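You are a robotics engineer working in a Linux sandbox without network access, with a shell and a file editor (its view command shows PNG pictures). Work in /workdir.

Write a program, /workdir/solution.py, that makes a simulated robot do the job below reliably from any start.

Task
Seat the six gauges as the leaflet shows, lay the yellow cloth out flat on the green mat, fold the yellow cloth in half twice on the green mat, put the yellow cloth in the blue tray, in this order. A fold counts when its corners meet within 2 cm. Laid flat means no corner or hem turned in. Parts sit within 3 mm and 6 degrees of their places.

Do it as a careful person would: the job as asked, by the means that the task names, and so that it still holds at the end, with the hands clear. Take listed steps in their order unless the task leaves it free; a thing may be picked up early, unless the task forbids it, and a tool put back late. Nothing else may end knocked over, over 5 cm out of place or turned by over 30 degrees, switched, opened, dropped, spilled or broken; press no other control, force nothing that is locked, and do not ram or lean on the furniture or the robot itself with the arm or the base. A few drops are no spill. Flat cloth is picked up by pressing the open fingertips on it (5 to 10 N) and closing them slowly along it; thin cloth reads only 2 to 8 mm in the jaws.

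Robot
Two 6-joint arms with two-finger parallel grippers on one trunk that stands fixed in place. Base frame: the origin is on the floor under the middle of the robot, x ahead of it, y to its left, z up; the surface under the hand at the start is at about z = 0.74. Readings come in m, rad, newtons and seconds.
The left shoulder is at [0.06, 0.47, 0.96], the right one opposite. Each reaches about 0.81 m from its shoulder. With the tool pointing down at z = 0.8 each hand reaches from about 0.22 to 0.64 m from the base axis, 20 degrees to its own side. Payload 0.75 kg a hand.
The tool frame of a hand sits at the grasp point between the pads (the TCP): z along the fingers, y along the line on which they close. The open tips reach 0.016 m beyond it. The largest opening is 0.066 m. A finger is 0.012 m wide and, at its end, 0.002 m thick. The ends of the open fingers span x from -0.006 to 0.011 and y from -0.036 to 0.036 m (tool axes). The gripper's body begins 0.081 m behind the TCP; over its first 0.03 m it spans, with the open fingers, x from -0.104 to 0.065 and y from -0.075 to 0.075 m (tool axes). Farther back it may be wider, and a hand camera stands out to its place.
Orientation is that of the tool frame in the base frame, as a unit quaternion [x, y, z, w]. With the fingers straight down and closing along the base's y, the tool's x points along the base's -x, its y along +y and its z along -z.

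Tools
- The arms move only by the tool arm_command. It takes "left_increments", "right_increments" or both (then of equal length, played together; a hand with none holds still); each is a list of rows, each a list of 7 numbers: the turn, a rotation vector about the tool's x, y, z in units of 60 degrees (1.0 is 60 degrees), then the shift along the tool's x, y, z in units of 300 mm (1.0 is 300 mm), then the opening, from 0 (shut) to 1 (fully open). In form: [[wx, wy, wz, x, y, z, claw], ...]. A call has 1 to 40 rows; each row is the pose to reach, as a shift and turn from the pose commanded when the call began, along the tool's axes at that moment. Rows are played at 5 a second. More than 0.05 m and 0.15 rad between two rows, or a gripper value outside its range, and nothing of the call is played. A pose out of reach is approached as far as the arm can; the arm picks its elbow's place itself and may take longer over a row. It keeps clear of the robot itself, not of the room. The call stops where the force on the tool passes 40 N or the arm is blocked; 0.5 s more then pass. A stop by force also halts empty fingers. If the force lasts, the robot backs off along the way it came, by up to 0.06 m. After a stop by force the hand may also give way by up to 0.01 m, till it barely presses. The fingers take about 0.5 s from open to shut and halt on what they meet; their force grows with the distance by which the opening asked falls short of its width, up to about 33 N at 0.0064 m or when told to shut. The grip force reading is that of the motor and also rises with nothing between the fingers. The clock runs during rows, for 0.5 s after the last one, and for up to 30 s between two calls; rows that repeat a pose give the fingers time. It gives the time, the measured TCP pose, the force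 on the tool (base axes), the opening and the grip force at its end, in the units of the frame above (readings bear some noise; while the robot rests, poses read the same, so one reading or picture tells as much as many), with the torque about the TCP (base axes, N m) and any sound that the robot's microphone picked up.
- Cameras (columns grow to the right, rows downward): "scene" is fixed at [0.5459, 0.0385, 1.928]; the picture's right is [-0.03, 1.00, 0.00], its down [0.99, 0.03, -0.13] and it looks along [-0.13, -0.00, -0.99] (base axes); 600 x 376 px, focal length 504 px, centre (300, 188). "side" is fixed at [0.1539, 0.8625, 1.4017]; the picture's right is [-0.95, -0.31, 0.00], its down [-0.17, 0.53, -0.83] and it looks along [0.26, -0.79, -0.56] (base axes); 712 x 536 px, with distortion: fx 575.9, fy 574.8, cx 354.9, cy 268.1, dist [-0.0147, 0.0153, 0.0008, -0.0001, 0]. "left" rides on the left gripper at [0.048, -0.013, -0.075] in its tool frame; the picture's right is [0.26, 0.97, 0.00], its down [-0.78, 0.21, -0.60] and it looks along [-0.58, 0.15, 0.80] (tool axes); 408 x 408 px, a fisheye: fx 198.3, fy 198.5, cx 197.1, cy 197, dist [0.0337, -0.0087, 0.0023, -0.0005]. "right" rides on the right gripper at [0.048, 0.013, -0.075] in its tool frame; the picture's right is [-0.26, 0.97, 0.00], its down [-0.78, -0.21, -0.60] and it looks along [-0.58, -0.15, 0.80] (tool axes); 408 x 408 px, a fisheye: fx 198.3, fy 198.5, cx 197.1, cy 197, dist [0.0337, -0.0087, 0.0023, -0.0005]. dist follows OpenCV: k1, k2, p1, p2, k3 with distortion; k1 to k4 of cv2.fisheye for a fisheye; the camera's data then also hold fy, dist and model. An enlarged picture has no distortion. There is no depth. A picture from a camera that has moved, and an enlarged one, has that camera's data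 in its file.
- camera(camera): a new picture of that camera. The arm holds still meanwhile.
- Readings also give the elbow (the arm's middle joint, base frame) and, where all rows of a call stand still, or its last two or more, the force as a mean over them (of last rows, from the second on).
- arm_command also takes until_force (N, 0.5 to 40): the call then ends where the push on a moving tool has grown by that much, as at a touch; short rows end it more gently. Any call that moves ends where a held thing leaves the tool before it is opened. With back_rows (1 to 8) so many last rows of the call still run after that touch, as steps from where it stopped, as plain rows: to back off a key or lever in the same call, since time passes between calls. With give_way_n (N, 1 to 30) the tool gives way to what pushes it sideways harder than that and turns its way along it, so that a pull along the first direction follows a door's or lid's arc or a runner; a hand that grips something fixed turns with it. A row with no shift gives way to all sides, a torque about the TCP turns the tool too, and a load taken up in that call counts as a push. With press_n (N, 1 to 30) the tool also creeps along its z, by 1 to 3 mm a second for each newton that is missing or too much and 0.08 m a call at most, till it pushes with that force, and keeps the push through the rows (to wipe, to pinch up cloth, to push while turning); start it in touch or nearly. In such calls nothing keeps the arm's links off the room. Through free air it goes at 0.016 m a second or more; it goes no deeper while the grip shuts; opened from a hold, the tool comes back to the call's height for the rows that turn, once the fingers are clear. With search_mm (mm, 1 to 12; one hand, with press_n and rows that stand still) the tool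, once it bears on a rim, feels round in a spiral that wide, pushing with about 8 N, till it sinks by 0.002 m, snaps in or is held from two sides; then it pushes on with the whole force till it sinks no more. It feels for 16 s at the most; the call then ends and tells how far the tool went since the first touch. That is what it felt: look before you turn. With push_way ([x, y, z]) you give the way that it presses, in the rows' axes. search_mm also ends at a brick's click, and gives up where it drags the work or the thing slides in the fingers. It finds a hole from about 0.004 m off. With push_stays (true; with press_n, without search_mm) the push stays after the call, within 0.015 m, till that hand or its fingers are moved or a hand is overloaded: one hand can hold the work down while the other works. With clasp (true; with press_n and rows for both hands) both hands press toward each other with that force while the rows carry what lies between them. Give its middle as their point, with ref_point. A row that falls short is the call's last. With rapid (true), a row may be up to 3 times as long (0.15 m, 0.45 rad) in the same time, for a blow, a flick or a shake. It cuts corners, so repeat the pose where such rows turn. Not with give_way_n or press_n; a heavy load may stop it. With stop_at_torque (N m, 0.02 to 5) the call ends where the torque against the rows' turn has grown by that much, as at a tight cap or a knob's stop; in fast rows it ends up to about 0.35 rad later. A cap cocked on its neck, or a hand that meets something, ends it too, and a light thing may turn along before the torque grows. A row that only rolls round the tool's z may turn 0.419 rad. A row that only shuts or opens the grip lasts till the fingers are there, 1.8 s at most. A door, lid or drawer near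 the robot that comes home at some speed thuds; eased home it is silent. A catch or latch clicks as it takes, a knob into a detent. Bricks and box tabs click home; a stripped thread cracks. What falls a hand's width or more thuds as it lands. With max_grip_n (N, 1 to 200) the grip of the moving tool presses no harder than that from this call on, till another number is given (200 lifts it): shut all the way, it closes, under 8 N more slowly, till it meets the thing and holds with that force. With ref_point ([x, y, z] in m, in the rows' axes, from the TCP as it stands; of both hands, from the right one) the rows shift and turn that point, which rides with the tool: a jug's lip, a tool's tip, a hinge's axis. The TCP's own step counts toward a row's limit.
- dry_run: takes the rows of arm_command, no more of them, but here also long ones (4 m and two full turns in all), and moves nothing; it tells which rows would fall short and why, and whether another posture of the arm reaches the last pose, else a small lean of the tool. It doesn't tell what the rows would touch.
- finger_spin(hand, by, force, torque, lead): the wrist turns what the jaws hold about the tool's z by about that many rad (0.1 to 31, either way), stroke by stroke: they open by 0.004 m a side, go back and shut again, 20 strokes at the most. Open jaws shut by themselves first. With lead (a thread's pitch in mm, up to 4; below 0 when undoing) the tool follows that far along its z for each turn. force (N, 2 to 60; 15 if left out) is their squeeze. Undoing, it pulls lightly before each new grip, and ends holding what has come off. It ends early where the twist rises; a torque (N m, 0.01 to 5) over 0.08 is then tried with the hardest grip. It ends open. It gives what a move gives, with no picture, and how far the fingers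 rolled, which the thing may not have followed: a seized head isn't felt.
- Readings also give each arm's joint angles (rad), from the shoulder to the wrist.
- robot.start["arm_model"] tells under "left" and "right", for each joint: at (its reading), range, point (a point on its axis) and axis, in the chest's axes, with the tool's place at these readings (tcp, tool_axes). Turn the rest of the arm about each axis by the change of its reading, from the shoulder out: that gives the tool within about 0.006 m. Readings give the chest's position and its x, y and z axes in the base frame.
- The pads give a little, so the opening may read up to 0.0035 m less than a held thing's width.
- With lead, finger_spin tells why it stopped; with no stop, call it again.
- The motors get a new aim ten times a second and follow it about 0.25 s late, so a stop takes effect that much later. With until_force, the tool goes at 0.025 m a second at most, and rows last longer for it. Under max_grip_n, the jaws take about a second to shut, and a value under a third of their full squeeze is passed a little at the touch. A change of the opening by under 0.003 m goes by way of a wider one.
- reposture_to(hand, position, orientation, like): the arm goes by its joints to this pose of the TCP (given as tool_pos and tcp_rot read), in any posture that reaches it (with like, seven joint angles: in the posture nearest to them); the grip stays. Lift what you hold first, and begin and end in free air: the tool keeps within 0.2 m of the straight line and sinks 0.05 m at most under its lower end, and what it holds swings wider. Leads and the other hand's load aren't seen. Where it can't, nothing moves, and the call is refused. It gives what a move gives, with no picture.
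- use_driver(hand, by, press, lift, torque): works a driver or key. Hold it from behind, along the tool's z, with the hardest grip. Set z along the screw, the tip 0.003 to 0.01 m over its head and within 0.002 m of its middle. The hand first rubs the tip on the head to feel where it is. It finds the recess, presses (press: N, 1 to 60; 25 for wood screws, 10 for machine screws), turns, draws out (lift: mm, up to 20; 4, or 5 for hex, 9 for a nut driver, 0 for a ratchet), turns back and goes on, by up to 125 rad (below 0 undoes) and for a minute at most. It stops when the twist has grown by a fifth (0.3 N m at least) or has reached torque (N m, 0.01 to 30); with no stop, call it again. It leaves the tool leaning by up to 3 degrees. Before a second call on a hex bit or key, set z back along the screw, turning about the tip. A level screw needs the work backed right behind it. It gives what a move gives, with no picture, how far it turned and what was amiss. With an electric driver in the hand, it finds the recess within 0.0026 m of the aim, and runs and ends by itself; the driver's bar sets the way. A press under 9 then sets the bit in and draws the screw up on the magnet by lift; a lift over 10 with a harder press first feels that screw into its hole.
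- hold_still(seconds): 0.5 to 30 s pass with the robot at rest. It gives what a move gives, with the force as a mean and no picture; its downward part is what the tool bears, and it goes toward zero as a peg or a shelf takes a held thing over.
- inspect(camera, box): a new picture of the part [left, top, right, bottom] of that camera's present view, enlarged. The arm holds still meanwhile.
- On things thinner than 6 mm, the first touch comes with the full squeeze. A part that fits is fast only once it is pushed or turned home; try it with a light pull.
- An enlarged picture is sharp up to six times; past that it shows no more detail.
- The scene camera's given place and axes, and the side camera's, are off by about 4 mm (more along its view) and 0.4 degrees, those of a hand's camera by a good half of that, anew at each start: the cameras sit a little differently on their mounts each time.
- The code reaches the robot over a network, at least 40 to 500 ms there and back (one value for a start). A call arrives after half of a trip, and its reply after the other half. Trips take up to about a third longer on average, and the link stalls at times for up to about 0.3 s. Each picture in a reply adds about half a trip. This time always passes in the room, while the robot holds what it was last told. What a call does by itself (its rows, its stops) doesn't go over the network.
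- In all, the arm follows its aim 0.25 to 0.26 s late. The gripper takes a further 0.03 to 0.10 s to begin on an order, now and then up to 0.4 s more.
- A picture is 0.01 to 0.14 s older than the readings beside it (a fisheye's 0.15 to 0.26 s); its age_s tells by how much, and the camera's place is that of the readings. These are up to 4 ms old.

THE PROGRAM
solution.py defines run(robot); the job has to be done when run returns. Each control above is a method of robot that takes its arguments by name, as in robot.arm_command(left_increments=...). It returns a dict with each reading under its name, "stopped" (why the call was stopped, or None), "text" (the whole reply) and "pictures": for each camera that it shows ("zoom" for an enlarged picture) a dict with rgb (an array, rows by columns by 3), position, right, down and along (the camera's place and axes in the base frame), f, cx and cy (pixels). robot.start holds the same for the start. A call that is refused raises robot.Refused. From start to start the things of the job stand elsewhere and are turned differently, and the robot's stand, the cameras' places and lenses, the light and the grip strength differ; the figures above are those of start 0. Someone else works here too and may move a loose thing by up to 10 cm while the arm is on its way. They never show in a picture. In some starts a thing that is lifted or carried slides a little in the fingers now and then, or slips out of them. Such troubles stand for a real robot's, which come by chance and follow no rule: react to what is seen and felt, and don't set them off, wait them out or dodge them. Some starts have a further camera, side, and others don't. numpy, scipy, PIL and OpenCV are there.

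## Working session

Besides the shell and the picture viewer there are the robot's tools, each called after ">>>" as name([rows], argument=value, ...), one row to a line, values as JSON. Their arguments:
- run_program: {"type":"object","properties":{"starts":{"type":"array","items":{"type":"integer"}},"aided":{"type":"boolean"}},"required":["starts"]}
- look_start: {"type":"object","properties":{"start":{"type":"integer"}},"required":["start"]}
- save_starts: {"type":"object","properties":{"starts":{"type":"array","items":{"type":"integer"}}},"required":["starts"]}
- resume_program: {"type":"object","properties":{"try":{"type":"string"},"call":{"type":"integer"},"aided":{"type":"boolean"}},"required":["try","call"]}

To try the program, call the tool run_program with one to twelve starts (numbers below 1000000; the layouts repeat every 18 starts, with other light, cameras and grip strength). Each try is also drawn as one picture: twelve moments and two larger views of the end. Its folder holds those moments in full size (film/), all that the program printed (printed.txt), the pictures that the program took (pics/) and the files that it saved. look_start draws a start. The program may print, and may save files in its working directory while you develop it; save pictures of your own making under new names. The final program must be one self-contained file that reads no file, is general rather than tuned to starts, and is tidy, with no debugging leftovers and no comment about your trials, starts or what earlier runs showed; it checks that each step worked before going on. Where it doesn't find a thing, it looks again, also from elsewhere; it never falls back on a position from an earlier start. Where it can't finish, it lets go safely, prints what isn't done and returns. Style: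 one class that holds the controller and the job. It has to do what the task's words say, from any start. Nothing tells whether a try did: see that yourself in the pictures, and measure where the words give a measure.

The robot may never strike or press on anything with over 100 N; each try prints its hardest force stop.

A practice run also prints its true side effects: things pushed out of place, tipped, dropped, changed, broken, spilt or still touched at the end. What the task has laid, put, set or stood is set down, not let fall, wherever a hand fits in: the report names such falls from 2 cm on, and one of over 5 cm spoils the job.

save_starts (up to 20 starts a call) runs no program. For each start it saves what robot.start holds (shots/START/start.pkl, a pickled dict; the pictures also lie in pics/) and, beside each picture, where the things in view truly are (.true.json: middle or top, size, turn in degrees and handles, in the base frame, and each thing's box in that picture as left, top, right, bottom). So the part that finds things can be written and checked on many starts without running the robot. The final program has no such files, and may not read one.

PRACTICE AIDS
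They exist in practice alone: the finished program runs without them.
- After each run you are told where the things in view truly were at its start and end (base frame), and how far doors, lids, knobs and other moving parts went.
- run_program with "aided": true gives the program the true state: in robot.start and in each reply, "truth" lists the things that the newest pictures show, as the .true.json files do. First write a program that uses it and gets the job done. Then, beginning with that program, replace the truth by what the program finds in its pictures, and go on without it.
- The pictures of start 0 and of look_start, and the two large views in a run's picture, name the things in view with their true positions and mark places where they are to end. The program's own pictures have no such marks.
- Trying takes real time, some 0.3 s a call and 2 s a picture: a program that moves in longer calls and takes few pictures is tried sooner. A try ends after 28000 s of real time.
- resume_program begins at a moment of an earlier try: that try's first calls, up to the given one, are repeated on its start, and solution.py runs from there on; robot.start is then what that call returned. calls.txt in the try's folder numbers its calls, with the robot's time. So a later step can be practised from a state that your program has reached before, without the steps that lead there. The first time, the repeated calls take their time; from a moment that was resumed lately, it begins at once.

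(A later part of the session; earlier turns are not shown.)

View /workdir/tmp/sheet.png

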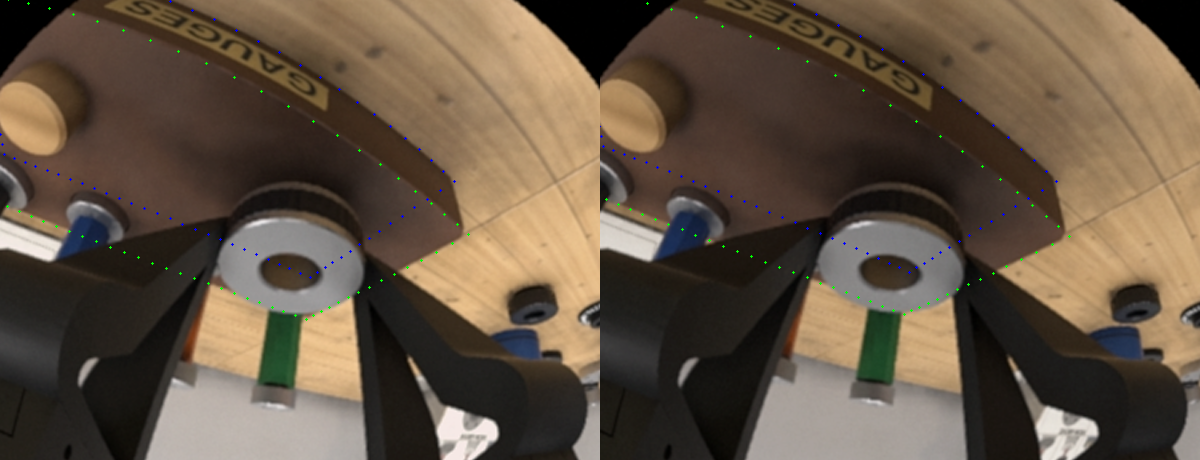

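```bash
cd /workdir && cat src/p0_head.py src/init.txt src/p1_arm.py
```

```text
"""Seats six gauges in their stand, then spreads, folds and stows the yellow cloth.

The overhead camera makes a map of the bench. Each hand finds its true pose by matching its own
camera against that map, which also calibrates the arm. All places below are in the map's frame.
"""
import contextlib
import itertools
from collections import namedtuple

import cv2
import numpy as np
from scipy import ndimage, optimize
from scipy.spatial.transform import Rotation

HANDS = ("left", "right")
SIDE = {"left": 1.0, "right": -1.0}
UP = np.array([0.0, 0.0, 1.0])

TABLE_Z = 0.74
MAT_Z = 0.743
MAT_SIZE = np.array([0.38, 0.40])
MAT_COLOUR = np.array([85.0, 130.0, 104.0])
MAP_ORIGIN = np.array([0.15, -0.80])
MAP_SHAPE = (750, 1650)
MAP_STEP = 0.001

MAX_OPENING = 0.066
TIP_LENGTH = 0.016
TIP_CORNER = 0.008
TIPS = np.array([0.002, 0.0, TIP_LENGTH])
WRIST_LENGTH = 0.2
FULL_REACH = 0.582
#CONSTANTS


class Trouble(Exception):
    """A step did not work out."""


def turn(vector):
    """Rotation matrix of a rotation vector."""
    return cv2.Rodrigues(np.asarray(vector, float))[0]


def turn_of(matrix):
    """Rotation vector of a rotation matrix."""
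    return Rotation.from_matrix(matrix).as_rotvec()


def tool_axes(yaw, pitch=0.0):
    """Tool pointing down, its fingers leaning by pitch toward the heading yaw (degrees)."""
    return turn(UP * np.radians(yaw)) @ turn([0, -np.radians(pitch), 0]) @ np.diag([-1.0, 1.0, -1.0])


def unit(vector):
    vector = np.asarray(vector, float)
    return vector / (np.linalg.norm(vector, axis=-1, keepdims=True) + 1e-12)


def length(vector):
    return np.linalg.norm(vector, axis=-1)


def heading(vector):
    return float(np.degrees(np.arctan2(vector[1], vector[0])))


def way(degrees):
    return np.array([np.cos(np.radians(degrees)), np.sin(np.radians(degrees))])


def wrap(degrees, period=360.0):
    return (degrees + period / 2) % period - period / 2


def at(xy, z):
    """Points in the plane, raised to the height z."""
    xy = np.asarray(xy, float)[..., :2]
    return np.concatenate([xy, np.broadcast_to(z, xy.shape[:-1])[..., None]], -1)


def disc(radius):
    return cv2.getStructuringElement(cv2.MORPH_ELLIPSE, (2 * radius + 1, 2 * radius + 1))


def blur(image, sigma):
    return cv2.GaussianBlur(image, (0, 0), sigma)


def largest_blob(mask):
    count, labels, stats, _ = cv2.connectedComponentsWithStats(mask.astype(np.uint8))
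    return labels == 1 + stats[1:, 4].argmax() if count > 1 else np.zeros(mask.shape, bool)


def outline_of(mask):
    """The longest outer contour of a mask, as (row, column) points."""
    contours = cv2.findContours(mask.astype(np.uint8), cv2.RETR_EXTERNAL, cv2.CHAIN_APPROX_NONE)[0]
    return max(contours, key=len)[:, 0, ::-1].astype(float)


class Job:
    """The controller of the two arms and the job that they do."""

        self.scene_pose = self.mat = self.mat_yaw = self.mat_mask = self.map = self.tiles = None
        self.stand = self.overhead = self.outlines = self.held = None
        self.places, self.seated = {}, []
    # ---------------------------------------------------------------- arms

    def __init__(self, robot):
        self.robot = robot
        self.reading = robot.start
        self.chain, self.aim, self.goal, self.claw = {}, {}, {}, {}
        self.joints, self.slide, self.offset = {}, {}, {}
        self.error, self.doubt, self.mount = {}, {}, {}
        self.gain, self.frames = {}, {}
        chest = np.array(robot.start["chest position"])
        used = [0, 1, 3, 4, 5, 6]
        for hand in HANDS:
            model = robot.start["arm_model"][hand]
            chain = self.chain[hand] = {
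                "at": np.array(model["at"])[used], "range": np.array(model["range"])[used],
                "point": np.array(model["point"])[used] + chest, "axis": unit(np.array(model["axis"])[used]),
                "tcp": np.array(model["tcp"]) + chest,
                "axes": turn(turn_of(np.array(model["tool_axes"]).T))}
            self.aim[hand] = self.goal[hand] = chain["tcp"], chain["axes"]
            self.claw[hand] = min(1.0, self.opening(hand) / MAX_OPENING)
            self.joints[hand] = chain["at"].copy()
            self.slide[hand], self.offset[hand] = np.zeros(6), np.zeros(3)
            self.error[hand] = np.zeros(18)
            self.doubt[hand] = np.diag(np.r_[0.02, 0.01, 0.015, 0.06, 0.025, 0.05, 0.012, 0.02, 0.02,
                                             [0.002] * 3, [0.006, 0.006, 0.03], [0.008, 0.008, 0.003]] ** 2)
            picture = self.wrap_picture(robot.start["pictures"][hand], hand)
            self.mount[hand] = {"shift": np.zeros(3), "turn": picture["axes"] @ chain["axes"],
                                "place": (picture["place"] - chain["tcp"]) @ chain["axes"]}
        #INIT

    def opening(self, hand):
        return self.reading[hand + "_gripper_width"]

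    def forward(self, hand, joints):
        """Tool pose and Jacobian of the arm as its motors know it."""
        chain = self.chain[hand]
        rotation, shift, axes, points = np.eye(3), np.zeros(3), [], []
        for axis, point, angle in zip(chain["axis"], chain["point"], joints - chain["at"]):
            axes.append(rotation @ axis)
            points.append(rotation @ point + shift)
            step = turn(axis * angle)
            shift = shift + rotation @ (point - step @ point)
            rotation = rotation @ step
        place, axes = rotation @ chain["tcp"] + shift, np.array(axes)
        return place, rotation @ chain["axes"], np.vstack([np.cross(axes, place - np.array(points)).T, axes.T])

    def true_forward(self, hand, joints):
        """The same, corrected by the calibration: joint offsets, sag, tool offset and base offset."""
        error = self.error[hand]
        bent = joints + error[:6]
        bent[[1, 2, 4]] -= error[6:9] * self.forward(hand, joints)[2][2, [1, 2, 4]]
        place, axes, jacobian = self.forward(hand, bent)
        return place + axes @ error[9:12] + error[15:], axes @ turn(error[12:15]), jacobian

    def inverse(self, hand, place, axes, joints, true=True):
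        joints = joints.copy()
        for _ in range(40):
            now, now_axes, jacobian = (self.true_forward if true else self.forward)(hand, joints)
            miss = np.r_[place - now, turn_of(axes @ now_axes.T)]
            if np.abs(miss).max() < 3e-5:
                return joints
            step = np.linalg.solve(jacobian.T @ jacobian + 1e-6 * np.eye(6), jacobian.T @ miss)
            joints += step / max(1.0, np.abs(step).max() / 0.3)
        raise Trouble(f"the {hand} hand cannot reach {np.round(place, 2)}")

    def read_joints(self, hand):
        """Joint angles, refined by the finer reading of the tool's pose."""
        rough = np.array(self.reading[hand + "_joint angles"])[[0, 1, 3, 4, 5, 6]]
        place, axes, jacobian = self.forward(hand, rough)
        miss = np.array(self.reading[hand + "_tool_pos"]) - place
        return rough + jacobian[:3].T @ np.linalg.solve(jacobian[:3] @ jacobian[:3].T + 1e-3 * np.eye(3), miss)

    def pose(self, hand):
        """Where the tool truly is."""
        return self.true_forward(hand, self.read_joints(hand))[:2]

    def learn_pose(self, hand, joints, place, axes, noise):
        """Kalman update of the calibration from one measured tool pose."""
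        now, now_axes, jacobian = self.true_forward(hand, joints)
        effect = np.zeros((6, 18))
        effect[:, :6] = jacobian
        effect[:, 6:9] = -jacobian[:, [1, 2, 4]] * jacobian[2, [1, 2, 4]]
        effect[:3, 9:12] = effect[3:, 12:15] = now_axes
        effect[:3, 15:] = np.eye(3)
        doubt = self.doubt[hand] + effect.T @ effect * 1e-7
        gain = doubt @ effect.T @ np.linalg.inv(effect @ doubt @ effect.T + noise)
        self.error[hand] = self.error[hand] + gain @ np.r_[place - now, turn_of(axes @ now_axes.T)]
        self.doubt[hand] = (np.eye(18) - gain @ effect) @ doubt

    def lag(self, hand, joints, slide):
        """How far each motor's aim must lead its joint to overcome weight and friction."""
        lever = -self.forward(hand, joints)[2][2]
        middle = np.array([2, 12 - 42 * lever[1], -9 + 20 * lever[2], -11, 1 - 45 * lever[4], 5])
        width = np.array([2.5, 4 + 27 * lever[1], 7.5, 0, 3.5, 2.5])
        return (middle + width * slide) * 1e-3

    def stretch(self, hand, place, axes):
        """Distance from shoulder to wrist, and the wrist's bend (below 0 if upward), at a tool pose."""
        wrist = place - WRIST_LENGTH * axes[:, 2] - self.chain[hand]["point"][1]
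        distance = length(wrist)
        slope = np.arcsin(wrist[2] / distance) - np.arccos(min(1.0, distance / 0.606))
        forearm = np.r_[np.cos(slope) * unit(wrist[:2]), np.sin(slope)]
        under = np.r_[np.sin(slope) * unit(wrist[:2]), -np.cos(slope)]
        return distance, np.copysign(np.arccos(np.clip(forearm @ axes[:, 2], -1, 1)), under @ axes[:, 2])

    def bearing(self, hand, place):
        return heading(np.asarray(place)[:2] - self.chain[hand]["point"][1][:2])

    def least_pitch(self, hand, place, yaw, limit=0.555, most=80):
        """The smallest lean with which a place is in easy reach, or None."""
        for pitch in range(most + 1):
            distance, bend = self.stretch(hand, place, tool_axes(yaw, pitch))
            if distance < limit and 0.4 < bend < 2.0:
                return pitch
        return None

    def easy_axes(self, hand, place, yaw=None, pitch=0):
        """A comfortable tool orientation for a place."""
        yaw = self.bearing(hand, place) if yaw is None else yaw
        least = self.least_pitch(hand, place, yaw)
        least = 45 if least is None else least
        while pitch > least and self.stretch(hand, place, tool_axes(yaw, pitch))[1] < 0.4:
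            pitch -= 2
        return tool_axes(yaw, max(pitch, least))

    def plan(self, routes, pace):
        """Cuts the hands' waypoints into equally many true poses, all within reach, with their openings."""
        paths = {hand: [] for hand in routes}
        now = {hand: (*self.goal[hand], self.claw[hand]) for hand in routes}
        for points in zip(*routes.values()):
            ends, rows = {}, 1
            for hand, point in zip(routes, points):
                place, axes, claw = now[hand]
                ends[hand] = (np.asarray(point.get("to", place), float) + point.get("by", 0.0),
                              point.get("axes", axes), point.get("claw", claw))
                rows = max(rows, point.get("rows", 1), length(ends[hand][0] - place) / pace,
                           length(turn_of(axes.T @ ends[hand][1])) / min(0.13, 8 * pace))
            for hand in routes:
                (place, axes, claw), end = now[hand], ends[hand]
                spin = turn_of(axes.T @ end[1])
                for part in np.linspace(0, 1, int(np.ceil(rows - 1e-6)) + 1)[1:]:
                    between, turned = place + part * (end[0] - place), axes @ turn(part * spin)
                    wrist = between - WRIST_LENGTH * turned[:, 2] - self.chain[hand]["point"][1]
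                    excess = length(wrist[:2]) - np.sqrt(max(0.0, FULL_REACH ** 2 - wrist[2] ** 2))
                    between[:2] -= max(0.0, excess) * unit(wrist[:2])
                    paths[hand].append((between, turned, claw + part * (end[2] - claw)))
            now = ends
        return paths

    def move(self, pace=0.035, rest=1, options=None, **routes):
        """Moves one or both hands through waypoints. A waypoint may give a place (to), a shift (by),
        an orientation (axes), an opening (claw) and a least number of rows."""
        routes = {hand: route if isinstance(route, list) else [route] for hand, route in routes.items()}
        paths, aims, ends = self.plan(routes, pace), {}, {}
        for hand, path in paths.items():
            joints, slide = self.joints[hand], self.slide[hand]
            aims[hand] = [(*self.aim[hand], self.claw[hand])]
            for place, axes, claw in path:
                before, joints = joints, self.inverse(hand, place - self.offset[hand], axes, joints)
                if abs(joints[3]) > max(2.3, abs(before[3])):
                    raise Trouble(f"the {hand} wrist would have to flip")
                slide = np.clip(slide + (joints - before) / 0.002, -1, 1)
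                aims[hand].append((*self.forward(hand, joints + self.lag(hand, joints, slide))[:2], claw))
            ends[hand] = joints, slide, path[-1][:2]
        for hand in paths:
            self.joints[hand], self.slide[hand], self.goal[hand] = ends[hand]
        self.play(aims, rest, options or {})

    def play(self, aims, rest, options):
        """Sends motor aims as rows; it is trouble if they are stopped or end far from the goal."""
        rows = {hand: [] for hand in aims}
        for pairs in zip(*(zip(aim, aim[1:]) for aim in aims.values())):
            spins = [turn_of(start[1].T @ end[1]) for start, end in pairs]
            count = max(max(length(end[0] - start[0]) / 0.048, length(spin) / 0.145, 1.0)
                        for (start, end), spin in zip(pairs, spins))
            for hand, (start, end), spin in zip(aims, pairs, spins):
                for part in np.linspace(0, 1, int(np.ceil(count)) + 1)[1:]:
                    rows[hand].append((start[0] + part * (end[0] - start[0]), start[1] @ turn(part * spin),
                                       start[2] + part * (end[2] - start[2])))
        rows = {hand: path + path[-1:] * rest for hand, path in rows.items()}
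        for first in range(0, len(next(iter(rows.values()))), 40):
            call = {}
            for hand, path in rows.items():
                place, axes = self.aim[hand]
                call[hand + "_increments"] = [
                    np.r_[turn_of(axes.T @ row[1]) / (np.pi / 3), (row[0] - place) @ axes / 0.3,
                          np.clip(row[2], 0, 1)].tolist() for row in path[first:first + 40]]
            self.reading = self.robot.arm_command(**call, **options)
            for hand, path in rows.items():
                last = path[first:first + 40][-1]
                self.aim[hand], self.claw[hand] = last[:2], last[2]
            self.trace_call(rows, options)  #dbg
            if self.reading["stopped"] or "out of reach" in self.reading["text"]:
                short = max(length(self.pose(hand)[0] - self.goal[hand][0]) for hand in rows)
                for hand in rows:
                    self.resume(hand, exact=bool(self.reading["stopped"]))
                if self.reading["stopped"] or short > 0.025:
                    raise Trouble(self.reading["stopped"] or "a pose is out of reach")
                return

    def resume(self, hand, exact):
        """Takes up the pose at which a call has left a hand."""
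        joints = self.joints[hand] = self.read_joints(hand)
        self.goal[hand], self.offset[hand] = self.pose(hand), np.zeros(3)
        self.aim[hand] = self.forward(hand, joints + (0 if exact else self.lag(hand, joints, 0)))[:2]
        if self.claw[hand] > 0:
            self.claw[hand] = min(1.0, self.opening(hand) / MAX_OPENING)

    def trim(self, hand, point=np.zeros(3), share=1.0):
        """Makes later moves allow for how far a point of the tool rests from where it was sent."""
        (place, axes), (sent, sent_axes, _) = self.pose(hand), self.true_forward(hand, self.joints[hand])
        self.offset[hand] = self.offset[hand] + share * (place - sent + (axes - sent_axes) @ point - self.offset[hand])

    def regain_posture(self, hand, place, axes):
        """Goes by the joints to a pose in free air, in the arm's usual posture."""
        joints = self.chain[hand]["at"]
        for part in np.linspace(0, 1, 9)[1:]:
            start, start_axes = self.chain[hand]["tcp"], self.chain[hand]["axes"]
            joints = self.inverse(hand, start + part * (place - start), start_axes @ turn(part * turn_of(start_axes.T @ axes)), joints)
        aim = self.forward(hand, joints + self.lag(hand, joints, 0))[:2]
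        self.reading = self.robot.reposture_to(hand=hand, position=aim[0].tolist(), like=np.insert(joints, 2, 0).tolist(),
                                               orientation=Rotation.from_matrix(aim[1]).as_quat().tolist())
        self.aim[hand], self.goal[hand], self.joints[hand], self.offset[hand] = aim, (place, axes), joints, np.zeros(3)

    def park(self, *hands):
        """Raises the hands and draws them back out of the overhead camera's view."""
        routes = {}
        for hand in hands:
            place, axes = self.goal[hand]
            raised = at(place, max(place[2], 0.92))
            if self.stretch(hand, raised, axes)[0] > 0.575:
                raised[:2] -= 0.03 * way(self.bearing(hand, place))
            between = np.array([min(place[0], 0.3), 0.25 * SIDE[hand], 1.04])
            routes[hand] = [{"to": raised}, {"to": between, "axes": self.easy_axes(hand, between)},
                            {"to": np.array([0.15, 0.22 * SIDE[hand], 1.06]), "axes": tool_axes(-70 * SIDE[hand])}]
            if length(place - routes[hand][2]["to"]) < 0.02:
                del routes[hand]
        try:
            if routes:
                self.move(pace=0.045, rest=0, **routes)
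        except Trouble:
            for hand, (_, between, parked) in routes.items():
                self.regain_posture(hand, between["to"], between["axes"])
                self.move(pace=0.045, rest=0, **{hand: parked})
```

```bash
cd /workdir && cat src/p2_see.py src/p3_room.py
```

```text
    # ---------------------------------------------------------------- cameras

    def wrap_picture(self, raw, camera):
        """A picture with its colours balanced and its camera's data in one place."""
        axes = turn(turn_of(np.array([raw["right"], raw["down"], raw["along"]])))
        rgb = np.clip(raw["rgb"] * self.gain.get(camera, 1.0), 0, 255).astype(np.uint8)
        return {"rgb": rgb, "place": np.array(raw["position"], float), "axes": axes,
                "f": np.array([raw["f"], raw.get("fy", raw["f"])]), "centre": np.array([raw["cx"], raw["cy"]]) - 0.5,
                "fisheye": np.array(raw["dist"]) if raw.get("model") == "fisheye" else None}

    @staticmethod
    def project(picture, points):
        local = (np.asarray(points) - picture["place"]) @ picture["axes"].T
        if picture["fisheye"] is None:
            flat = local[..., :2] / np.maximum(local[..., 2:], 1e-3)
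        else:
            angle = np.arctan2(length(local[..., :2]), local[..., 2])
            flat = unit(local[..., :2]) * (angle * np.polyval([*picture["fisheye"][::-1], 1], angle ** 2))[..., None]
        return flat * picture["f"] + picture["centre"]

    @staticmethod
    def rays(picture, pixels):
        """Unit rays through pixels, in the camera's own axes."""
        flat = (np.asarray(pixels, float) - picture["centre"]) / picture["f"]
        if picture["fisheye"] is None:
            return unit(at(flat, 1.0))
        radius = angle = length(flat)
        for _ in range(4):
            angle = radius / np.polyval([*picture["fisheye"][::-1], 1], angle ** 2)
        return at(unit(flat) * np.sin(angle)[..., None], np.cos(angle))

    def on_plane(self, picture, pixels, z):
        rays = self.rays(picture, pixels) @ picture["axes"]
        return picture["place"] + rays * ((z - picture["place"][2]) / np.minimum(rays[..., 2], -1e-3))[..., None]

    def sample(self, picture, points, image=None):
        """What a picture shows at a grid of points, and which of them it shows."""
        image = picture["rgb"] if image is None else image
        pixels = self.project(picture, points).astype(np.float32)
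        seen = ((pixels > 0.5) & (pixels < np.array(image.shape[1::-1]) - 1.5)).all(-1)
        if picture["fisheye"] is not None:
            seen &= length(pixels - picture["centre"]) < 215
        return cv2.remap(image, pixels, None, cv2.INTER_LINEAR, borderMode=cv2.BORDER_REPLICATE), seen

    @staticmethod
    def plane(corner, shape, z, step=MAP_STEP):
        """A level grid of points: rows run along x, columns along y."""
        return at(np.asarray(corner)[:2] + step * np.moveaxis(np.indices(shape), 0, -1), z)

    def take(self, camera, points=None):
        """A new picture; with points, an enlarged one that shows them. Its pose is the best one known."""
        if points is None:
            picture = self.frames[camera] = self.wrap_picture(self.robot.camera(camera=camera)["pictures"][camera], camera)
        else:
            frame = self.frames[camera]
            if camera in HANDS:
                frame = dict(frame, **self.camera_pose(camera, *self.pose(camera)))
            size = np.array(frame["rgb"].shape[1::-1])
            pixels = self.project(frame, np.reshape(points, (-1, 3)))
            low = np.clip(pixels.min(0), 0, size - 24)
            picture = self.enlarge(camera, low, np.clip(pixels.max(0), low + 24, size))
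        if camera in HANDS:
            picture["joints"] = self.picture_joints(camera, picture)
            picture.update(self.camera_pose(camera, *self.true_forward(camera, picture["joints"])[:2]))
        elif self.scene_pose:
            picture.update(self.scene_pose)
        self.trace_picture(camera, picture)  #dbg
        return picture

    def enlarge(self, camera, low, high):
        reply = self.robot.inspect(camera=camera, box=[*map(float, low), *map(float, high)])
        return self.wrap_picture(reply["pictures"]["zoom"], camera)

    def picture_joints(self, hand, picture):
        """The joint readings that belong to a hand camera's stated pose."""
        axes = picture["axes"].T @ self.mount[hand]["turn"]
        place = picture["place"] - axes @ self.mount[hand]["place"]
        return self.inverse(hand, place, axes, self.read_joints(hand), true=False)

    def camera_pose(self, hand, place, axes):
        mount = self.mount[hand]
        return {"place": place + axes @ (mount["place"] + mount["shift"]), "axes": mount["turn"] @ axes.T}

    def tool_pose(self, hand, picture):
        mount = self.mount[hand]
        axes = picture["axes"].T @ mount["turn"]
        return picture["place"] - axes @ (mount["place"] + mount["shift"]), axes

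    # ---------------------------------------------------------------- colours

    @staticmethod
    def tints(rgb, sigma=0.8):
        """Redness, yellowness and lightness as logarithms, so that shade leaves the first two alone."""
        log = np.log(blur(rgb, sigma).astype(np.float32) + 6)
        return log[..., 0] - log[..., 1], log[..., 1] - log[..., 2], log[..., 1]

    def is_mat(self, rgb):
        red, yellow, light = self.tints(rgb)
        return (red < -0.2) & (yellow > 0.04) & (yellow < 0.5) & (light > 3.3)

    def is_wood(self, rgb):
        red, yellow, light = self.tints(rgb)
        return (red > 0.07) & (red < 0.33) & (yellow > 0.14) & (yellow < 0.62) & (light > 4.3)

    def is_bench(self, rgb, margin):
        bare = cv2.morphologyEx((self.is_mat(rgb) | self.is_wood(rgb)).astype(np.uint8), cv2.MORPH_CLOSE, disc(margin + 1))
        return cv2.erode(cv2.morphologyEx(bare, cv2.MORPH_OPEN, disc(margin + 2)), disc(margin))

    def balance(self, camera):
        """Sets a camera's colour gains so that the mat has its known colour."""
        self.gain.pop(camera, None)
        picture = self.take(camera)
        mat = cv2.erode(largest_blob(self.is_mat(picture["rgb"])).astype(np.uint8), disc(3)) > 0
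        if mat.sum() < 500:
            raise Trouble(f"the {camera} camera does not show the green mat")
        self.gain[camera] = MAT_COLOUR / np.median(picture["rgb"][mat], axis=0)
        picture["rgb"] = np.clip(picture["rgb"] * self.gain[camera], 0, 255).astype(np.uint8)
        return picture

    # ---------------------------------------------------------------- the map of the bench

    def mosaic(self, pictures, points):
        image = np.zeros((*points.shape[:2], 3), np.uint8)
        for picture in pictures:
            part, seen = self.sample(picture, points)
            image[seen] = part[seen]
        return image

    def take_tiles(self, low, high):
        """Enlarged overhead pictures that cover a part of the bench at about the map's fineness."""
        frame = self.frames["scene"]
        full = np.array(frame["rgb"].shape[1::-1])
        size = full / min(6.0, (frame["place"][2] - TABLE_Z) / frame["f"][0] / MAP_STEP)
        shape = np.ceil((np.asarray(high) - low) / 0.02).astype(int) + 1
        pixels = self.project(frame, self.plane(low, shape, TABLE_Z, 0.02)).reshape(-1, 2)
        pixels = pixels[((pixels > 0) & (pixels < full)).all(1)]
        tiles = []
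        while len(pixels) > 3:
            top = pixels[:, 1].min() - 2
            corner = np.array([pixels[pixels[:, 1] < top + size[1] - 2, 0].min() - 2, top])
            corner = np.clip(corner, 0, full - size)
            tiles.append(dict(self.enlarge("scene", corner, corner + size), **self.scene_pose))
            pixels = pixels[~((pixels >= corner) & (pixels <= corner + size)).all(1)]
        return tiles

    def find_mat(self, pictures):
        """The mat's middle and turn, and points on its edges with the side that each belongs to."""
        points = self.plane(MAP_ORIGIN, MAP_SHAPE, MAT_Z)
        image = self.mosaic(pictures, points)
        mask = largest_blob(cv2.morphologyEx(self.is_mat(image).astype(np.uint8), cv2.MORPH_OPEN, disc(4)))
        if mask.sum() * MAP_STEP ** 2 < 0.05:
            raise Trouble("the green mat is not in view")
        middle, _, angle = cv2.minAreaRect(outline_of(mask).astype(np.float32))
        middle, angle = MAP_ORIGIN + np.array(middle) * MAP_STEP, wrap(angle, 90)
        colour = blur(image.astype(np.float32), 0.7)
        excess = colour[..., 0] - colour[..., 1]
        offsets, edges = np.arange(-14, 14.1, 0.25) * 1e-3, []
        for side in range(4):
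            out, along = way(angle + 90 * side), way(angle + 90 * side + 90)
            for slide in np.linspace(-0.17, 0.17, 35):
                line = middle + slide * along + (MAT_SIZE[side % 2] / 2 + offsets[:, None]) * out
                values = ndimage.map_coordinates(excess, ((line - MAP_ORIGIN) / MAP_STEP).T, order=1)
                inner, outer = values[:12].mean(), values[-12:].mean()
                if inner < -20 and outer > 15:
                    edges.append((side, line[np.argmax(values > (inner + outer) / 2)]))
        return middle, angle, edges

    def survey(self):
        """Maps the bench; the mat's known size corrects the overhead camera's pose."""
        self.park(*HANDS)
        frame = self.balance("scene")
        self.scene_pose = {"place": frame["place"], "axes": frame["axes"]}
        middle = self.find_mat([frame])[0]
        tiles = self.take_tiles(middle + [-0.23, -0.52], middle + [0.21, 0.62])
        middle, angle, edges = self.find_mat([frame] + tiles)
        sides = np.array([side for side, _ in edges])
        pixels = self.project(frame, at([point for _, point in edges], MAT_Z))

        def posed(change):
            return {"place": frame["place"] + change[:3], "axes": frame["axes"] @ turn(change[3:6])}

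        def misses(change):
            points = self.on_plane(dict(frame, **posed(change)), pixels, MAT_Z)[:, :2] - middle - change[6:8]
            gaps = (points * way(angle + change[8] + 90 * sides).T).sum(1) - MAT_SIZE[sides % 2] / 2
            return np.r_[gaps / 0.001, change[:6] / [0.004, 0.004, 0.012, 0.007, 0.007, 0.007]]

        change = optimize.least_squares(misses, np.zeros(9), loss="soft_l1", x_scale=0.01).x
        self.scene_pose = posed(change)
        self.mat, self.mat_yaw = middle + change[6:8], angle + change[8]
        self.log("survey", change, self.mat, self.mat_yaw, len(tiles))  #dbg
        for picture in [frame] + tiles:
            picture.update(self.scene_pose)
        grid = self.plane(MAP_ORIGIN, MAP_SHAPE, TABLE_Z)
        self.mat_mask = self.on_mat(grid).astype(np.uint8)
        grid[..., 2] += (MAT_Z - TABLE_Z) * cv2.dilate(self.mat_mask, disc(3))
        self.tiles = [frame] + tiles
        image = self.mosaic(self.tiles, grid)
        image = np.dstack([image, 255 * self.is_bench(image, 3)]).astype(np.uint8)
        self.map = [image, blur(image, 1.5), blur(image, 4)]

    def on_mat(self, points, margin=0.0):
        local = (np.asarray(points)[..., :2] - self.mat) @ np.array([way(self.mat_yaw), way(self.mat_yaw + 90)]).T
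        return (np.abs(local) < MAT_SIZE / 2 - margin).all(-1)

    def ground(self, point):
        return MAT_Z if self.on_mat(point) else TABLE_Z

    # ---------------------------------------------------------------- where a hand truly is

    def map_view(self, place, axes, rays, pixel_angle):
        """The map as a camera would see it, which pixels show bare bench, and their distances."""
        world = rays @ axes.astype(np.float32)
        sink = np.minimum(world[..., 2], -0.02)

        def hit(z):
            distance = ((z - place[2]) / sink).astype(np.float32)
            cell = (place[:2] - MAP_ORIGIN).astype(np.float32) + distance[..., None] * world[..., :2]
            return distance, np.ascontiguousarray(cell[..., ::-1] / np.float32(MAP_STEP))

        (near, near_cell), (far, far_cell) = hit(MAT_Z), hit(TABLE_Z)
        raised = (cv2.remap(self.mat_mask, near_cell, None, cv2.INTER_NEAREST)
                  | cv2.remap(self.mat_mask, far_cell, None, cv2.INTER_NEAREST)) > 0
        distance, cell = np.where(raised, near, far), np.where(raised[..., None], near_cell, far_cell)
        footprint = distance * pixel_angle / np.sqrt(-sink) / MAP_STEP
        image = cv2.remap(self.map[0], cell, None, cv2.INTER_LINEAR)
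        for least, level in zip((2.5, 7), self.map[1:]):
            image = np.where((footprint > least)[..., None], cv2.remap(level, cell, None, cv2.INTER_LINEAR), image)
        return image[..., :3], (image[..., 3] > 200) & (sink < -0.15), distance

    @staticmethod
    def texture(rgb, mask, fine, coarse):
        """Band-passed lightness and redness of a picture's masked part, with even contrast."""
        log = np.log(rgb.astype(np.float32) + 8)
        layers = np.dstack([log[..., 0] + log[..., 1], 2 * (log[..., 0] - log[..., 1])]) * mask[..., None]
        weights = [blur(mask, sigma)[..., None] + 1e-4 for sigma in (fine, coarse)]
        layers = blur(layers, fine) / weights[0] - blur(layers, coarse) / weights[1]
        return layers / np.sqrt(blur((layers ** 2).sum(-1) * mask, coarse)[..., None] / weights[1] + 0.03 ** 2)

    def match_map(self, picture, rough):
        """Aligns a hand camera's picture with the map: its pose, the likeness and the pose's covariance."""
        place, axes = picture["place"], picture["axes"]
        bench = 255 * self.is_bench(picture["rgb"], 2)
        prior = np.diag(1 / np.repeat([0.02, 0.08] if rough else [0.003, 0.012], 3) ** 2)
        levels = [(4, 3, 12, 6), (4, 1.2, 5, 5)] * rough + [(2, 1.5, 6, 2), (2, 1, 4, 3), (1, 1, 4, 3)]
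        for step, fine, coarse, rounds in levels:
            size = (picture["rgb"].shape[1] // step, picture["rgb"].shape[0] // step)
            pixels = np.moveaxis(np.indices(size[::-1]), 0, -1)[..., ::-1] * step + (step - 1) / 2
            rays = self.rays(picture, pixels).astype(np.float32)
            image = cv2.resize(picture["rgb"], size, interpolation=cv2.INTER_AREA)
            bare = cv2.resize(bench, size, interpolation=cv2.INTER_AREA) > 200
            slopes = [slope / (slope ** 2).sum(-1, keepdims=True) for slope in np.gradient(rays, axis=(0, 1))]
            for _ in range(rounds):
                view, known, distance = self.map_view(place, axes, rays, step / picture["f"][0])
                mask = (known & bare).astype(np.float32)
                seen, mapped = self.texture(image, mask, fine, coarse), self.texture(view, mask, fine, coarse)
                used = cv2.erode(mask, disc(1)) > 0
                if used.sum() * step ** 2 < 3000:
                    return picture["place"], picture["axes"], 0.0, None
                edges = np.gradient((seen + mapped) / 2, axis=(0, 1))
                pull = sum(edge[used][..., None] * slope[used][:, None] for edge, slope in zip(edges, slopes))
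                effect = np.concatenate([pull / distance[used][:, None, None], np.cross(rays[used][:, None], pull)], -1)
                effect, miss = effect.reshape(-1, 6), (seen - mapped)[used].ravel()
                both, one, other = (blur((a * b).sum(-1) * mask, coarse)[used]
                                    for a, b in ((seen, mapped), (seen, seen), (mapped, mapped)))
                trust = 0.1 + np.clip(both / np.sqrt(one * other + 1e-6), 0, 1) ** 2 if step < 4 else 1 + 0 * both
                weighted = effect.T * (np.repeat(trust, 2) / (1 + miss ** 2) / (30 * fine ** 2))
                information = weighted @ effect + prior
                drift = np.r_[axes @ (place - picture["place"]), turn_of(picture["axes"] @ axes.T)]
                change = np.linalg.solve(information, weighted @ miss - prior @ drift)
                place, axes = place + change[:3] @ axes, turn(-change[3:]) @ axes
        likeness = (seen * mapped)[used].sum() / np.sqrt((seen ** 2)[used].sum() * (mapped ** 2)[used].sum())
        return place, axes, likeness, np.linalg.inv(information)

    def locate(self, hand, picture=None, rough=False):
        """A hand camera's picture with its measured pose; the measurement also calibrates the arm."""
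        picture = picture or self.take(hand)
        place, axes, likeness, covariance = self.match_map(picture, rough)
        picture["located"] = bool(likeness > (0.5 if rough else 0.3))
        self.log("locate", hand, round(likeness, 2), (place - picture["place"]) * 1e3, np.degrees(turn_of(axes.T @ picture["axes"])))  #dbg
        if picture["located"]:
            picture.update(place=place, axes=axes)
            tool = self.tool_pose(hand, picture)
            carry = np.kron(np.eye(2), axes.T)
            carry[:3, 3:] = np.cross(axes, tool[0] - place).T
            noise = carry @ covariance @ carry.T + np.diag(np.repeat([0.0006, 0.002], 3) ** 2)
            for _ in range(1 + rough):
                self.learn_pose(hand, picture["joints"], *tool, noise * (1 + rough))
        return picture

    def find_fingertips(self, hand, picture):
        """Corrects the hand camera's place on the gripper by where it sees the open fingers' tips."""
        place, axes = self.tool_pose(hand, picture)
        tips = np.array([[TIP_CORNER, side * self.opening(hand) / 2, TIP_LENGTH - 0.001] for side in (-1, 1)])
        light = picture["rgb"].max(-1).astype(np.float32)
        found = []
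        for tip in tips:
            guess, ahead = self.project(picture, place + (tip + [[0, 0, 0], [0.005, -0.1 * tip[1], 0]]) @ axes.T)
            pixels = guess + np.moveaxis(np.indices((145, 145)), 0, -1) * 0.25 - 18
            values = cv2.remap(light, pixels.astype(np.float32), None, cv2.INTER_CUBIC)
            dark, bright = np.percentile(values, [8, 70])
            if bright < dark + 40:
                return
            finger = pixels[largest_blob(values < (dark + bright) / 2)]
            found.append(finger[np.argmax(finger @ unit(ahead - guess))])

        def misses(shift):
            moved = dict(picture, place=place + axes @ (self.mount[hand]["place"] + shift))
            return np.r_[(self.project(moved, place + tips @ axes.T) - found).ravel(), shift / 0.004]

        fit = optimize.least_squares(misses, np.zeros(3), x_scale=0.001)
        self.log("tips", hand, fit.x * 1e3, fit.fun)  #dbg
        if np.abs(fit.fun[:4]).max() < 2.5 and length(fit.x) < 0.012:
            self.mount[hand]["shift"] = fit.x

    def calibrate(self):
        """Looks at the bench from several poses with both hands to learn their errors."""
        views = [(-0.1, 0.14, 0.99, 0, 0), (-0.12, 0.3, 0.93, 25, 0), (0.04, 0.25, 0.94, -10, 25), (-0.1, 0.17, 0.92, -25, 15)]
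        located = dict.fromkeys(HANDS, 0)
        for x, y, z, yaw, pitch in views:
            routes = {}
            for hand in HANDS:
                place = at(self.mat + [x, y * SIDE[hand]], z)
                axes = self.easy_axes(hand, place, self.bearing(hand, place) + yaw * SIDE[hand], pitch)
                routes[hand] = {"to": place, "axes": axes, "claw": 1.0}
            self.move(pace=0.045, rest=2, **routes)
            for hand in HANDS:
                picture = None
                if hand not in self.gain:
                    picture = self.balance(hand)
                    self.find_fingertips(hand, picture)
                located[hand] += self.locate(hand, picture, rough=located[hand] < 3)["located"]
        if min(located.values()) < 2:
            raise Trouble("the hands cannot find their place over the bench")

    # ---------------------------------------------------------------- keeping clear

    @staticmethod
    def gripper_shape(opening):
        """Points on the gripper's outside, in tool axes."""
        def block(x, y, z, counts):
            return list(itertools.product(*(np.linspace(*span, count) for span, count in zip((x, y, z), counts))))

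        points = (block((-0.035, 0.035), (-0.075, 0.075), (-0.072, -0.105), (5, 9, 2))
                  + block((0.03, 0.062), (-0.025, 0.025), (-0.066, -0.09), (3, 4, 2))
                  + block((-0.11, -0.03), (-0.025, 0.025), (-0.095, -0.14), (5, 3, 2))
                  + block((-0.035, 0.035), (-0.035, 0.035), (-0.12, -0.22), (3, 3, 4)))
        for z in np.linspace(TIP_LENGTH, -0.065, 9):
            flare = min(1.0, (TIP_LENGTH - z) / 0.061)
            for side in (-1, 1):
                points += block((-0.005 - 0.018 * flare, 0.009 + 0.018 * flare),
                                (side * opening / 2, side * (opening / 2 + 0.003 + 0.027 * flare)), (z, z), (4, 3, 1))
        return np.array(points)

    def clearance(self, place, axes, opening, posts):
        """The least gap between the gripper and upright posts, each given as (x, y, radius, top)."""
        points, posts = place + self.gripper_shape(opening) @ axes.T, np.reshape(posts, (-1, 4))
        posts = posts[length(posts[:, :2] - place[:2]) < 0.25]
        points = points[points[:, 2] < posts[:, 3].max(initial=0) + 0.03]
        beside = length(points[:, None, :2] - posts[:, :2]) - posts[:, 2]
        above = points[:, 2:] - posts[:, 3]
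        return np.where((beside > 0) & (above > 0), np.hypot(beside, above), np.maximum(beside, above)).min(initial=0.03)

    def hand_gap(self, poses):
        """The least gap between the two grippers at these poses."""
        one, other = (place + self.gripper_shape(0.05)[::2] @ axes.T for place, axes in poses)
        return length(one[:, None] - other).min()

    def leaning(self, hand, place, yaw, least=0):
        """A tool orientation that leans only as far as reach demands and keeps the heading yaw."""
        bearing = self.bearing(hand, place)
        pitch = self.least_pitch(hand, np.asarray(place) + UP * 0.012, bearing, most=100)
        if pitch is None:
            raise Trouble(f"the {hand} hand cannot reach {np.round(place, 2)}")
        roll = np.clip(wrap(yaw - bearing), -120, 120)
        return tool_axes(bearing, max(pitch, least)) @ turn([0, 0, -np.radians(roll)])

    @staticmethod
    def tips_to(point, axes, **more):
        """A waypoint that brings the fingertips, rather than the grasp point, to a point."""
        return {"to": np.asarray(point) - axes @ TIPS, "axes": axes, **more}

    def tips(self, hand):
        place, axes = self.goal[hand]
        return place + axes @ TIPS

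    def press_down(self, hand, force, **more):
        push = {"press_n": force, "push_way": (-UP @ self.goal[hand][1]).tolist(), **more}
        self.move(rest=0, options=push, **{hand: {"rows": 5}})

    def lift_off(self, hand, height):
        """Lifts a hand after pressing, which has shifted the motors' aim by an unknown amount."""
        self.move(pace=0.012, **{hand: {"by": UP * height}})
        place, axes = self.aim[hand]
        self.aim[hand] = place + UP * (self.pose(hand)[0] - self.goal[hand][0]), axes

    def reach_over(self, hand, place, axes, claw):
        """Brings a hand down to a pose from above."""
        now, now_axes = self.goal[hand]
        route = [{"to": at(now, max(now[2], 0.88)), "claw": claw}] if now[2] < 0.88 and length((place - now)[:2]) > 0.05 else []
        if length((place - now)[:2]) > 0.05:
            route.append({"to": at(place, max(place[2], 0.89)), "axes": axes, "claw": claw})
        self.move(**{hand: route + [{"to": place, "axes": axes, "claw": claw}]})

    def let_go(self, *hands):
        self.move(rest=1, **{hand: {"claw": 0.5} for hand in hands})
        self.move(pace=0.02, rest=0, **{hand: {"by": UP * 0.06} for hand in hands})
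```

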